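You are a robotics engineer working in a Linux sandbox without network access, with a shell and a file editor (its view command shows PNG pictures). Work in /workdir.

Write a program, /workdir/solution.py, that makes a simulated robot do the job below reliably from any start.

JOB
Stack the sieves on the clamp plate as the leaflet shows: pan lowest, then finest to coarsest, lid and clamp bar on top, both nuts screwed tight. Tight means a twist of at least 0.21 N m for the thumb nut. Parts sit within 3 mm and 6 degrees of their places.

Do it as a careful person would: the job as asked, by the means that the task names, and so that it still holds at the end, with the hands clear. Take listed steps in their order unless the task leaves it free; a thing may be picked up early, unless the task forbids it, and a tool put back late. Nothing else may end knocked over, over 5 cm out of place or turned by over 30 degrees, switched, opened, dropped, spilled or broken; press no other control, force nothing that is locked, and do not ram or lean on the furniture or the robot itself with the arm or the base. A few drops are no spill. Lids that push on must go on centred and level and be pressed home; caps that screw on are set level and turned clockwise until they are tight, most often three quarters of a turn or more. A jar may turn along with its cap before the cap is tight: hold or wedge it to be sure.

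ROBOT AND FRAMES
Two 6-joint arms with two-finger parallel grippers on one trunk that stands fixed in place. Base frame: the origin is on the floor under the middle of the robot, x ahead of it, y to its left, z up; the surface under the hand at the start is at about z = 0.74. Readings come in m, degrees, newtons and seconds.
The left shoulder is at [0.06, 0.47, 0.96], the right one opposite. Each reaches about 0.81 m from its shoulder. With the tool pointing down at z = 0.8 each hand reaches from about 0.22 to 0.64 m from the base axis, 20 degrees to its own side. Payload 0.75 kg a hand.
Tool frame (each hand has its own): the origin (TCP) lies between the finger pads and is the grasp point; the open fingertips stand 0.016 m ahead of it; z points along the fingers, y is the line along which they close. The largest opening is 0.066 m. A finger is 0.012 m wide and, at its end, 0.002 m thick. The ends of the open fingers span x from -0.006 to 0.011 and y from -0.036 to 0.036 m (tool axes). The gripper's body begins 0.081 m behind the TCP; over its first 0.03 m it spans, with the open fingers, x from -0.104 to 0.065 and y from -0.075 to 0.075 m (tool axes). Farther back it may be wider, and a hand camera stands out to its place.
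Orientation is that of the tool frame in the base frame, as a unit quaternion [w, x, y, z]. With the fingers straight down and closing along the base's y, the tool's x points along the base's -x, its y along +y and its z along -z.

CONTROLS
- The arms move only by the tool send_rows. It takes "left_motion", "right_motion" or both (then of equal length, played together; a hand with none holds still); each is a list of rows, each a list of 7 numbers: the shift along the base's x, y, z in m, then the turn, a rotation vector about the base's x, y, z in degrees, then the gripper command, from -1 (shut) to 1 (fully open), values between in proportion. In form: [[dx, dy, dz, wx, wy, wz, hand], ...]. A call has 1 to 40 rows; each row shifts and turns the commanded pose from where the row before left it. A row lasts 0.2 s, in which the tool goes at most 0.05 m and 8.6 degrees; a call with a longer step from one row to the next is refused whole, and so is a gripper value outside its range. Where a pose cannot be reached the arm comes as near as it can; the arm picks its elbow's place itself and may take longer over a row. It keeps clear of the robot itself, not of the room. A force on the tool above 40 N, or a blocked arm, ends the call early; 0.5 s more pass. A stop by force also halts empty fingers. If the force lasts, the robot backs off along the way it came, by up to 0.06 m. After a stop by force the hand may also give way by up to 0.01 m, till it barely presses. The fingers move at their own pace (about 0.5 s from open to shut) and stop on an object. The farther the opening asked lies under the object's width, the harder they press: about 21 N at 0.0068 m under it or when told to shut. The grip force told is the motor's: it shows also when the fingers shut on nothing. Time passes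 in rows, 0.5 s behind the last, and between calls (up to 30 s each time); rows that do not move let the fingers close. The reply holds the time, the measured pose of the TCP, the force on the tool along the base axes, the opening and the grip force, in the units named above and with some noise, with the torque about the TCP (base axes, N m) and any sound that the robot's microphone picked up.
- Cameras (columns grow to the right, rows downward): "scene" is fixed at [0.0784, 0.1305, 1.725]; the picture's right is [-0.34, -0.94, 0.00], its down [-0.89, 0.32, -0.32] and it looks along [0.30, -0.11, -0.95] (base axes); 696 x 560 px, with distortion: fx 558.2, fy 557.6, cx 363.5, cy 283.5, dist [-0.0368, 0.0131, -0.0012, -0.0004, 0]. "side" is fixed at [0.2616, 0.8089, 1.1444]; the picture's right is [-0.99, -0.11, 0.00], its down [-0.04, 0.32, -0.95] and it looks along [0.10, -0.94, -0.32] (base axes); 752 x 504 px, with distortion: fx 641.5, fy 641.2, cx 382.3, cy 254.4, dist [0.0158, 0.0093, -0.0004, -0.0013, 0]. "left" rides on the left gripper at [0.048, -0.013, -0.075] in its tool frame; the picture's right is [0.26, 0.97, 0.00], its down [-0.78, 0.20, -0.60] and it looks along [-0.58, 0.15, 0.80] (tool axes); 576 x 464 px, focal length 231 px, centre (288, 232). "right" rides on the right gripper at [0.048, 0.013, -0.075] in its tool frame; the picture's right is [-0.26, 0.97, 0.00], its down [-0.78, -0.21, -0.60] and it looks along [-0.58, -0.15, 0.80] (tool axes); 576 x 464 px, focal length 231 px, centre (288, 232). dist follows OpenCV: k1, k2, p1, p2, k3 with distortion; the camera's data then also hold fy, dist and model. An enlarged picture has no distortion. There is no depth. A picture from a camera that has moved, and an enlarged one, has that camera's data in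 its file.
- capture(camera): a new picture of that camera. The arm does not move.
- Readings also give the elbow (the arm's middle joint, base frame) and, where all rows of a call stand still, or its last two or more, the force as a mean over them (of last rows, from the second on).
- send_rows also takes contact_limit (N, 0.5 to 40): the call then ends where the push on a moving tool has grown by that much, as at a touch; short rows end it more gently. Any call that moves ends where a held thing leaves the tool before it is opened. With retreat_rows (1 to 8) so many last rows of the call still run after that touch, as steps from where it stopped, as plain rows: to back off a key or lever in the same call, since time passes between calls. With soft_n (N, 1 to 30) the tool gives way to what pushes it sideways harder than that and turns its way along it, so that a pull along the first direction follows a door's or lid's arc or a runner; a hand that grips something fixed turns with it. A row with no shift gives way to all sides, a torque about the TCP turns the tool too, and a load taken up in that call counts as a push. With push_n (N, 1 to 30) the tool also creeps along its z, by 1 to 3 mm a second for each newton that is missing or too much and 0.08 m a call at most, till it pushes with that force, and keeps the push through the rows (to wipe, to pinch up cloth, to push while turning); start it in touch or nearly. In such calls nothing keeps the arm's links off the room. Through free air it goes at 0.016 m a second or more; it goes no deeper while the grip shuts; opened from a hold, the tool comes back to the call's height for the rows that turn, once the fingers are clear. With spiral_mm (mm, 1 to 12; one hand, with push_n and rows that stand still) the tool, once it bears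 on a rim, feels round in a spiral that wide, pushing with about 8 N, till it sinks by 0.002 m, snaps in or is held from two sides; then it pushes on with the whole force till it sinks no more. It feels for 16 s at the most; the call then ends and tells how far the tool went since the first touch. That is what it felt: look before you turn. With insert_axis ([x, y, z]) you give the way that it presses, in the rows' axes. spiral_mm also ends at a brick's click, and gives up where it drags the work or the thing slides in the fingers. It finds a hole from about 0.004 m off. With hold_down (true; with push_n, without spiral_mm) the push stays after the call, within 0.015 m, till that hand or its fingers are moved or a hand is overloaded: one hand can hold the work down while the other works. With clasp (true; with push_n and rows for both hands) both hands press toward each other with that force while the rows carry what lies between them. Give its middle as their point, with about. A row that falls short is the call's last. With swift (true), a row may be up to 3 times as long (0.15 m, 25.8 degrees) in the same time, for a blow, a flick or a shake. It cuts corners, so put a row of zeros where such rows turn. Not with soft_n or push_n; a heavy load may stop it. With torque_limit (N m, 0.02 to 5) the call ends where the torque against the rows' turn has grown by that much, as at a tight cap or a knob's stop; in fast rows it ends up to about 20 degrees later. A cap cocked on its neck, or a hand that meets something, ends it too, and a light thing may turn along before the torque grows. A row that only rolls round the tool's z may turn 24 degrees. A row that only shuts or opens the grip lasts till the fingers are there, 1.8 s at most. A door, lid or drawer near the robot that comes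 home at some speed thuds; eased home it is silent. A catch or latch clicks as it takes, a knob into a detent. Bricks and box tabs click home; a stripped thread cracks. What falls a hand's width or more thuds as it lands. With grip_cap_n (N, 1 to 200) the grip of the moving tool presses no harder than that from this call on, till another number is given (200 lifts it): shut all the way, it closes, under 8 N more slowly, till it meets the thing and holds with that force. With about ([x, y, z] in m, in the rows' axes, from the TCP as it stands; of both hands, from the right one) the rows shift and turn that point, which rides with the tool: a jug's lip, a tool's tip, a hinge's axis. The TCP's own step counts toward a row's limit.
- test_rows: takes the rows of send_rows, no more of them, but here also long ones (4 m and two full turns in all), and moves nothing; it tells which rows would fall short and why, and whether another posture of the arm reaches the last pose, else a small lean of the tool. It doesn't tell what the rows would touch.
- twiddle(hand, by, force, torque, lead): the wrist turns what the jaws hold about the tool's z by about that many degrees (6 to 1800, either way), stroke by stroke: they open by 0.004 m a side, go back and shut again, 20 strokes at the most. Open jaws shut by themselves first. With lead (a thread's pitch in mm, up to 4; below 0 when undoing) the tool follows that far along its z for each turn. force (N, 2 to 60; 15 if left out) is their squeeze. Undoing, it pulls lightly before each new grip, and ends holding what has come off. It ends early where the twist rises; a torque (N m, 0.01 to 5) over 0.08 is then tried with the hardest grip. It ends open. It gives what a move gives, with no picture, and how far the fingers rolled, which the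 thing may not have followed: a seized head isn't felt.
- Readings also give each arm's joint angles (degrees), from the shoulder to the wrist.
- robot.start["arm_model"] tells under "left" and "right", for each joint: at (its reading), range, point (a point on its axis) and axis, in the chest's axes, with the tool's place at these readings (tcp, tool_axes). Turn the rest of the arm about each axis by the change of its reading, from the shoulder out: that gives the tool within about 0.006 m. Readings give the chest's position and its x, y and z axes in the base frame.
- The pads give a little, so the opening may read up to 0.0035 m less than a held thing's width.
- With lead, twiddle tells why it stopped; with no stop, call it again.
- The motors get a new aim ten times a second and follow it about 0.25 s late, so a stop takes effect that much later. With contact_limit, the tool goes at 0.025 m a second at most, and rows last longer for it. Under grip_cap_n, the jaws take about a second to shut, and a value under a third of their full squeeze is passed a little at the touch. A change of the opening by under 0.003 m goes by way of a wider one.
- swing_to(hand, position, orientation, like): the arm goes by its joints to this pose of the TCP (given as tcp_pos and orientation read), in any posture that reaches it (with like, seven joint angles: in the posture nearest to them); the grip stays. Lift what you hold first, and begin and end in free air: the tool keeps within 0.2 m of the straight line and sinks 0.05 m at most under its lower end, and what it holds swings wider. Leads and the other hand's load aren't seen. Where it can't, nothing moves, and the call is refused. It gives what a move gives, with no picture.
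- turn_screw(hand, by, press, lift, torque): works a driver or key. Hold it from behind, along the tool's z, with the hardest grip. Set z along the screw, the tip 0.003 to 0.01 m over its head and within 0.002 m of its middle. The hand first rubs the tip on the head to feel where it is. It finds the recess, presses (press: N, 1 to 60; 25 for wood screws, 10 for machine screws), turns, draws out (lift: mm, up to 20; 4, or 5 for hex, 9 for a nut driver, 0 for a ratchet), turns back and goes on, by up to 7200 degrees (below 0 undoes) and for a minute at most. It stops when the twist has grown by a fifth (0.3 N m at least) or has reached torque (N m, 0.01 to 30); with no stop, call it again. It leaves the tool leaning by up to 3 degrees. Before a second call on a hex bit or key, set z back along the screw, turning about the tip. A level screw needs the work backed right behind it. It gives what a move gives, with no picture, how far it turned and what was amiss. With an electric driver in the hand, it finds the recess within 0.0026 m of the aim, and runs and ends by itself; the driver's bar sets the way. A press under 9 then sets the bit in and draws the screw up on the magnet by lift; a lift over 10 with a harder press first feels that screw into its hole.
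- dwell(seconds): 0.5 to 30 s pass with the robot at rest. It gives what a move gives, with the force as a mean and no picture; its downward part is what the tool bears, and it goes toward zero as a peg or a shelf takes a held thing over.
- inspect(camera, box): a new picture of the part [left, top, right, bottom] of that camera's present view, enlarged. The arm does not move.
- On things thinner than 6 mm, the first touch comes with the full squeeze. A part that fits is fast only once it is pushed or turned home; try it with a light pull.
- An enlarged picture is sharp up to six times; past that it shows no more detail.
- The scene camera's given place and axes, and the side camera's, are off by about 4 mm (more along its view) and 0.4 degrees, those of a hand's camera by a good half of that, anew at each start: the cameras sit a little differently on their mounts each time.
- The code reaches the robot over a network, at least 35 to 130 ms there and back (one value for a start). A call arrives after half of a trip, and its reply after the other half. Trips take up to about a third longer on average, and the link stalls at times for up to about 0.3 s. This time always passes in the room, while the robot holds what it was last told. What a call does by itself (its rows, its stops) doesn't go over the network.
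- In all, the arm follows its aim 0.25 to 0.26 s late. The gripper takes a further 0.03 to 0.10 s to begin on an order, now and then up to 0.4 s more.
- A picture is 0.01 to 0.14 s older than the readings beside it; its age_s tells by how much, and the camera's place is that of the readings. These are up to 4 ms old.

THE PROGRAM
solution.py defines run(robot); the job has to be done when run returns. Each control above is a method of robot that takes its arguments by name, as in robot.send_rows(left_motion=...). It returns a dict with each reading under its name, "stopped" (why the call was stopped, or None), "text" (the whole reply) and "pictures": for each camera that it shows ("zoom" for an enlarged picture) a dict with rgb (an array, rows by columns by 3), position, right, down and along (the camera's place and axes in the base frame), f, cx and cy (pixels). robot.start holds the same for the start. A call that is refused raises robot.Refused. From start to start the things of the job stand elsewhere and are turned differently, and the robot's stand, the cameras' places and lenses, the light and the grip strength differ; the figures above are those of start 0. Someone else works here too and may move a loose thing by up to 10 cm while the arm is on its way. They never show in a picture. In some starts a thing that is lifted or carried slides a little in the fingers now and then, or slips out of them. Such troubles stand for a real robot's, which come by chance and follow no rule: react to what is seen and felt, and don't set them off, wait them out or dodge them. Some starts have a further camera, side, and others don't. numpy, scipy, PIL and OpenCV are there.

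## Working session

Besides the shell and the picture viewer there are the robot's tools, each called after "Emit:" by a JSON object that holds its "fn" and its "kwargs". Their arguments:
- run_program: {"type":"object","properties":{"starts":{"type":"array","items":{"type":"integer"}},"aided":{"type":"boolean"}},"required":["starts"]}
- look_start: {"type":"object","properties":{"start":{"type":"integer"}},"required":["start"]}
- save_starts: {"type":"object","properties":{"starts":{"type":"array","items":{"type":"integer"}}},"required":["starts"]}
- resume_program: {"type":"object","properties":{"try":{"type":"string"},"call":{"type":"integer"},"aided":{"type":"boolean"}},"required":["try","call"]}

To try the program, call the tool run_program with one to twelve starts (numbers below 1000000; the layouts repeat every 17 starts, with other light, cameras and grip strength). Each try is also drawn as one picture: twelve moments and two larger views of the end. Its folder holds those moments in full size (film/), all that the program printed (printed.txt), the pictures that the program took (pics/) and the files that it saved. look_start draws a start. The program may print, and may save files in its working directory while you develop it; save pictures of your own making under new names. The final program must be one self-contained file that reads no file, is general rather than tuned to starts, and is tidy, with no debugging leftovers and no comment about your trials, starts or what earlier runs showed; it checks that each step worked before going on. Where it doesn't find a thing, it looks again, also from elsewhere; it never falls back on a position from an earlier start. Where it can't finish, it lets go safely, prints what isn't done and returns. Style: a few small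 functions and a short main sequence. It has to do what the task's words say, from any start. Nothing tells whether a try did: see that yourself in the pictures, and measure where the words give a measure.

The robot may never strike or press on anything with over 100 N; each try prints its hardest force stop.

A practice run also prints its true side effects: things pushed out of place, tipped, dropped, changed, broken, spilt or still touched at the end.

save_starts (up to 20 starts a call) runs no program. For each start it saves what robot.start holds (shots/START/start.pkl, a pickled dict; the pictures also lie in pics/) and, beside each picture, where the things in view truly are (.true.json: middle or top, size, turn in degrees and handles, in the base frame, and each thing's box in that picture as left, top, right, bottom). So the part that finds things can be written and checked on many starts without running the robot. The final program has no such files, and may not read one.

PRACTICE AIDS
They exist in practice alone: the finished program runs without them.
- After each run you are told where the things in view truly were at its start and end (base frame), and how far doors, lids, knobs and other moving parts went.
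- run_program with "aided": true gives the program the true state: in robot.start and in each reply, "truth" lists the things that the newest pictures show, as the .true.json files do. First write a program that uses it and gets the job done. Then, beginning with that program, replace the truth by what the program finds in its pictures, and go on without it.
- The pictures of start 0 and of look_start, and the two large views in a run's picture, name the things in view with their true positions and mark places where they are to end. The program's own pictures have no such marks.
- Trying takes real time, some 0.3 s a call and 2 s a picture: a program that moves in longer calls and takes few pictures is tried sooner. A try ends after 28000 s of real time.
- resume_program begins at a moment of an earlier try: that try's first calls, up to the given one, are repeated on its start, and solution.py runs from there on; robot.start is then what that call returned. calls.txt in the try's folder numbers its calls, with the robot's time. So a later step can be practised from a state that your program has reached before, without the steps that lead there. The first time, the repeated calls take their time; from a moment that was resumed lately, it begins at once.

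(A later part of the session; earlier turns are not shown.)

```bash
cd /workdir; d=$(ls -d runs/* | tail -1); grep -v 'locate\|HALT\|   nut\|shut' $d/log.txt | sed "s/('b nut', \[0.48., -0.09[^)]*), //; s/\[('p bar', [^]]*\]/bar/" | cut -c1-150; tail -1 $d/log.txt; cat $d/printed.txt | tail
```

```text
1 LIMIT 0.1
1 200 [0.5 -0.7 -0.9 -0.2 0.8 -0.4] w 0.0293 21.0 F [2.8, -4.8, -0.5] M [0.06, 0.07, -0.06] Mz -0.022 1344.8
1    truth bar, -89.0, 0), ('b nut', [0.485, 0.01, 0.951], 123.0, 0), ('plate', [0.486, -0.044, 0.851], -89.0, 0)]
1 LIMIT 0.15
1 200 [1.1 -0.9 0.5 0.0 0.7 -0.7] w 0.028 21.1 F [0.4, -0.7, -0.1] M [0.02, 0.17, -0.18] Mz -0.068 1354.0
1    truth bar, -89.0, 0), ('b nut', [0.485, 0.01, 0.95], 70.0, 0), ('plate', [0.486, -0.044, 0.851], -89.0, 0)]
1 LIMIT 0.2
1 200 [1.3 -0.8 1.2 -0.1 1.0 -0.3] w 0.0291 20.9 F [9.2, -7.4, 2.1] M [0.23, 0.25, -0.2] Mz -0.067 1363.9
1    truth bar, -89.0, 0), ('b nut', [0.485, 0.01, 0.95], 22.0, 0), ('plate', [0.486, -0.044, 0.851], -89.0, 0)]
1 LIMIT 0.25
1 200 [1.3 -1.2 -0.9 -0.3 0.9 0.4] w 0.0289 20.9 F [0.1, -4.1, 0.0] M [-0.29, -0.36, 0.3] Mz 0.104 1373.2
1    truth bar, -89.0, 1), ('b nut', [0.485, 0.01, 0.95], -29.0, 0), ('plate', [0.486, -0.044, 0.851], -89.0, 0)]
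1 LIMIT 0.25
1 200 [1.2 0.0 -0.3 -0.2 1.3 0.8] w 0.028 21.2 F [-1.2, 0.6, -2.1] M [-0.06, 0.13, 0.04] Mz 0.138 1384.5
1    truth bar, -89.0, 1), ('b nut', [0.485, 0.01, 0.95], -71.0, 0), ('plate', [0.486, -0.044, 0.851], -89.0, 0)]
1 LIMIT 0.25
1 TEXT 28 ['stopped in row 4 (left hand): the torque grew by the amount asked; the commanded pose is now the measured one']
1 200 [2.7 0.8 0.7 -0.4 0.9 35.4] w 0.0281 21.6 F [-3.0, 4.0, -0.1] M [-0.33, -0.06, -0.01] Mz 0.136 1392.0
1    truth bar, -89.0, 1), ('b nut', [0.485, 0.01, 0.95], -74.0, 0), ('plate', [0.486, -0.044, 0.851], -89.0, 0)]
1 LIMIT 0.25
1 TEXT 33 ['stopped in row 4 (left hand): the torque grew by the amount asked; the commanded pose is now the measured one']
1 200 [1.6 1.5 -4.0 -0.2 1.3 33.6] w 0.0282 21.1 F [1.8, -1.4, 1.1] M [0.06, 0.12, 0.03] Mz 0.056 1400.8
1    truth bar, -89.0, 1), ('b nut', [0.485, 0.01, 0.95], -76.0, 0), ('plate', [0.486, -0.044, 0.851], -89.0, 0)]
1 LIMIT 0.25
1 200 [1.2 1.2 -3.1 -0.8 1.4 0.3] w 0.029 21.0 F [-2.3, 0.8, -2.1] M [-0.08, -0.38, 0.35] Mz 0.100 1413.2
1    truth bar, -89.0, 1), ('b nut', [0.486, 0.01, 0.95], -96.0, 0), ('plate', [0.486, -0.044, 0.851], -89.0, 0)]
1 LIMIT 0.25
1 TEXT 43 ['stopped in row 3 (left hand): the torque grew by the amount asked; the commanded pose is now the measured one']
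1 200 [2.1 2.2 0.0 -0.3 0.3 46.4] w 0.0281 21.4 F [-6.8, 8.2, -0.6] M [-0.32, -0.1, -0.2] Mz -0.038 1420.7
1    truth bar, -89.0, 1), ('b nut', [0.486, 0.01, 0.95], -99.0, 0), ('plate', [0.486, -0.044, 0.851], -90.0, 0)]
1 LIMIT 0.25
1 TEXT 48 ['stopped in row 3 (left hand): the torque grew by the amount asked; the commanded pose is now the measured one']
1 200 [1.9 2.4 -3.9 -0.1 0.3 43.0] w 0.0282 20.9 F [-6.7, 10.1, -0.6] M [-0.4, -0.04, -0.12] Mz 0.101 1428.5
1    truth bar, -89.0, 1), ('b nut', [0.486, 0.01, 0.95], -103.0, 0), ('plate', [0.486, -0.044, 0.851], -90.0, 0)]
1 LIMIT 0.3
1 TEXT 53 ['stopped in row 3 (left hand): the torque grew by the amount asked; the commanded pose is now the measured one']
1 200 [2.4 1.8 -2.9 -0.2 0.5 40.4] w 0.0279 21.4 F [-5.3, 7.1, 0.2] M [-0.4, -0.1, -0.08] Mz 0.107 1436.6
1    truth bar, -89.0, 1), ('b nut', [0.486, 0.01, 0.95], -105.0, 0), ('plate', [0.486, -0.044, 0.851], -90.0, 0)]
1 LIMIT 0.35
1 TEXT 58 ['stopped in row 4 (left hand): the torque grew by the amount asked; the commanded pose is now the measured one']
1 200 [2.4 1.9 -2.3 -0.5 1.1 36.6] w 0.0282 21.1 F [-3.9, 4.0, 0.6] M [-0.47, -0.13, -0.01] Mz 0.182 1445.2
1    truth bar, -89.0, 1), ('b nut', [0.486, 0.01, 0.95], -107.0, 0), ('plate', [0.486, -0.044, 0.851], -90.0, 0)]
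1 LIMIT 0.4
1 200 [1.6 2.3 -2.7 -0.5 1.1 -0.0] w 0.0281 20.8 F [3.3, -1.4, 0.3] M [0.12, 0.18, -0.09] Mz 0.014 1456.4
1    truth bar, -89.0, 1), ('b nut', [0.487, 0.011, 0.95], -112.0, 0), ('plate', [0.486, -0.043, 0.851], -90.0, 0)]
1 LIMIT 0.45
1 200 [2.4 0.6 -0.1 -1.0 0.6 -0.5] w 0.0281 20.9 F [8.0, -4.8, 2.8] M [0.29, 0.16, -0.14] Mz -0.076 1466.1
1    truth bar, -89.0, 1), ('b nut', [0.487, 0.011, 0.95], -113.0, 0), ('plate', [0.487, -0.043, 0.851], -90.0, 0)]
1 LIMIT 0.5
1 200 [2.4 1.0 -0.2 -0.8 1.1 -0.3] w 0.0286 20.7 F [-3.2, 2.8, -0.1] M [-0.22, -0.22, 0.14] Mz 0.022 1476.5
1    truth bar, -89.0, 1), ('b nut', [0.487, 0.011, 0.95], -116.0, 0), ('plate', [0.487, -0.043, 0.851], -90.0, 0)]
1 LIMIT 0.6
1 200 [2.5 0.0 1.0 -0.8 0.7 -0.2] w 0.0286 20.6 F [1.4, -1.4, -1.2] M [0.01, -0.2, 0.05] Mz -0.091 1485.6
1    truth bar, -89.0, 1), ('b nut', [0.487, 0.011, 0.95], -117.0, 0), ('plate', [0.487, -0.043, 0.851], -90.0, 0)]
1 state80.pkl
1 [{'name': 'thumb nut', 'centre': [0.486, -0.097, 0.951], 'size': [0.03, 0.029, 0.017], 'yaw': 169.0, 'tilt': 0, 'foot_top_z': [0.943, 0.96]}, {'name
1 [{'name': 'thumb nut', 'centre': [0.486, -0.097, 0.951], 'size': [0.03, 0.029, 0.017], 'yaw': 169.0, 'tilt': 0, 'foot_top_z': [0.943, 0.96]}, {'name': 'thumb nut', 'centre': [0.487, 0.011, 0.95], 'size': [0.03, 0.029, 0.017], 'yaw': -117.0, 'tilt': 0, 'foot_top_z': [0.941, 0.958]}]
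```

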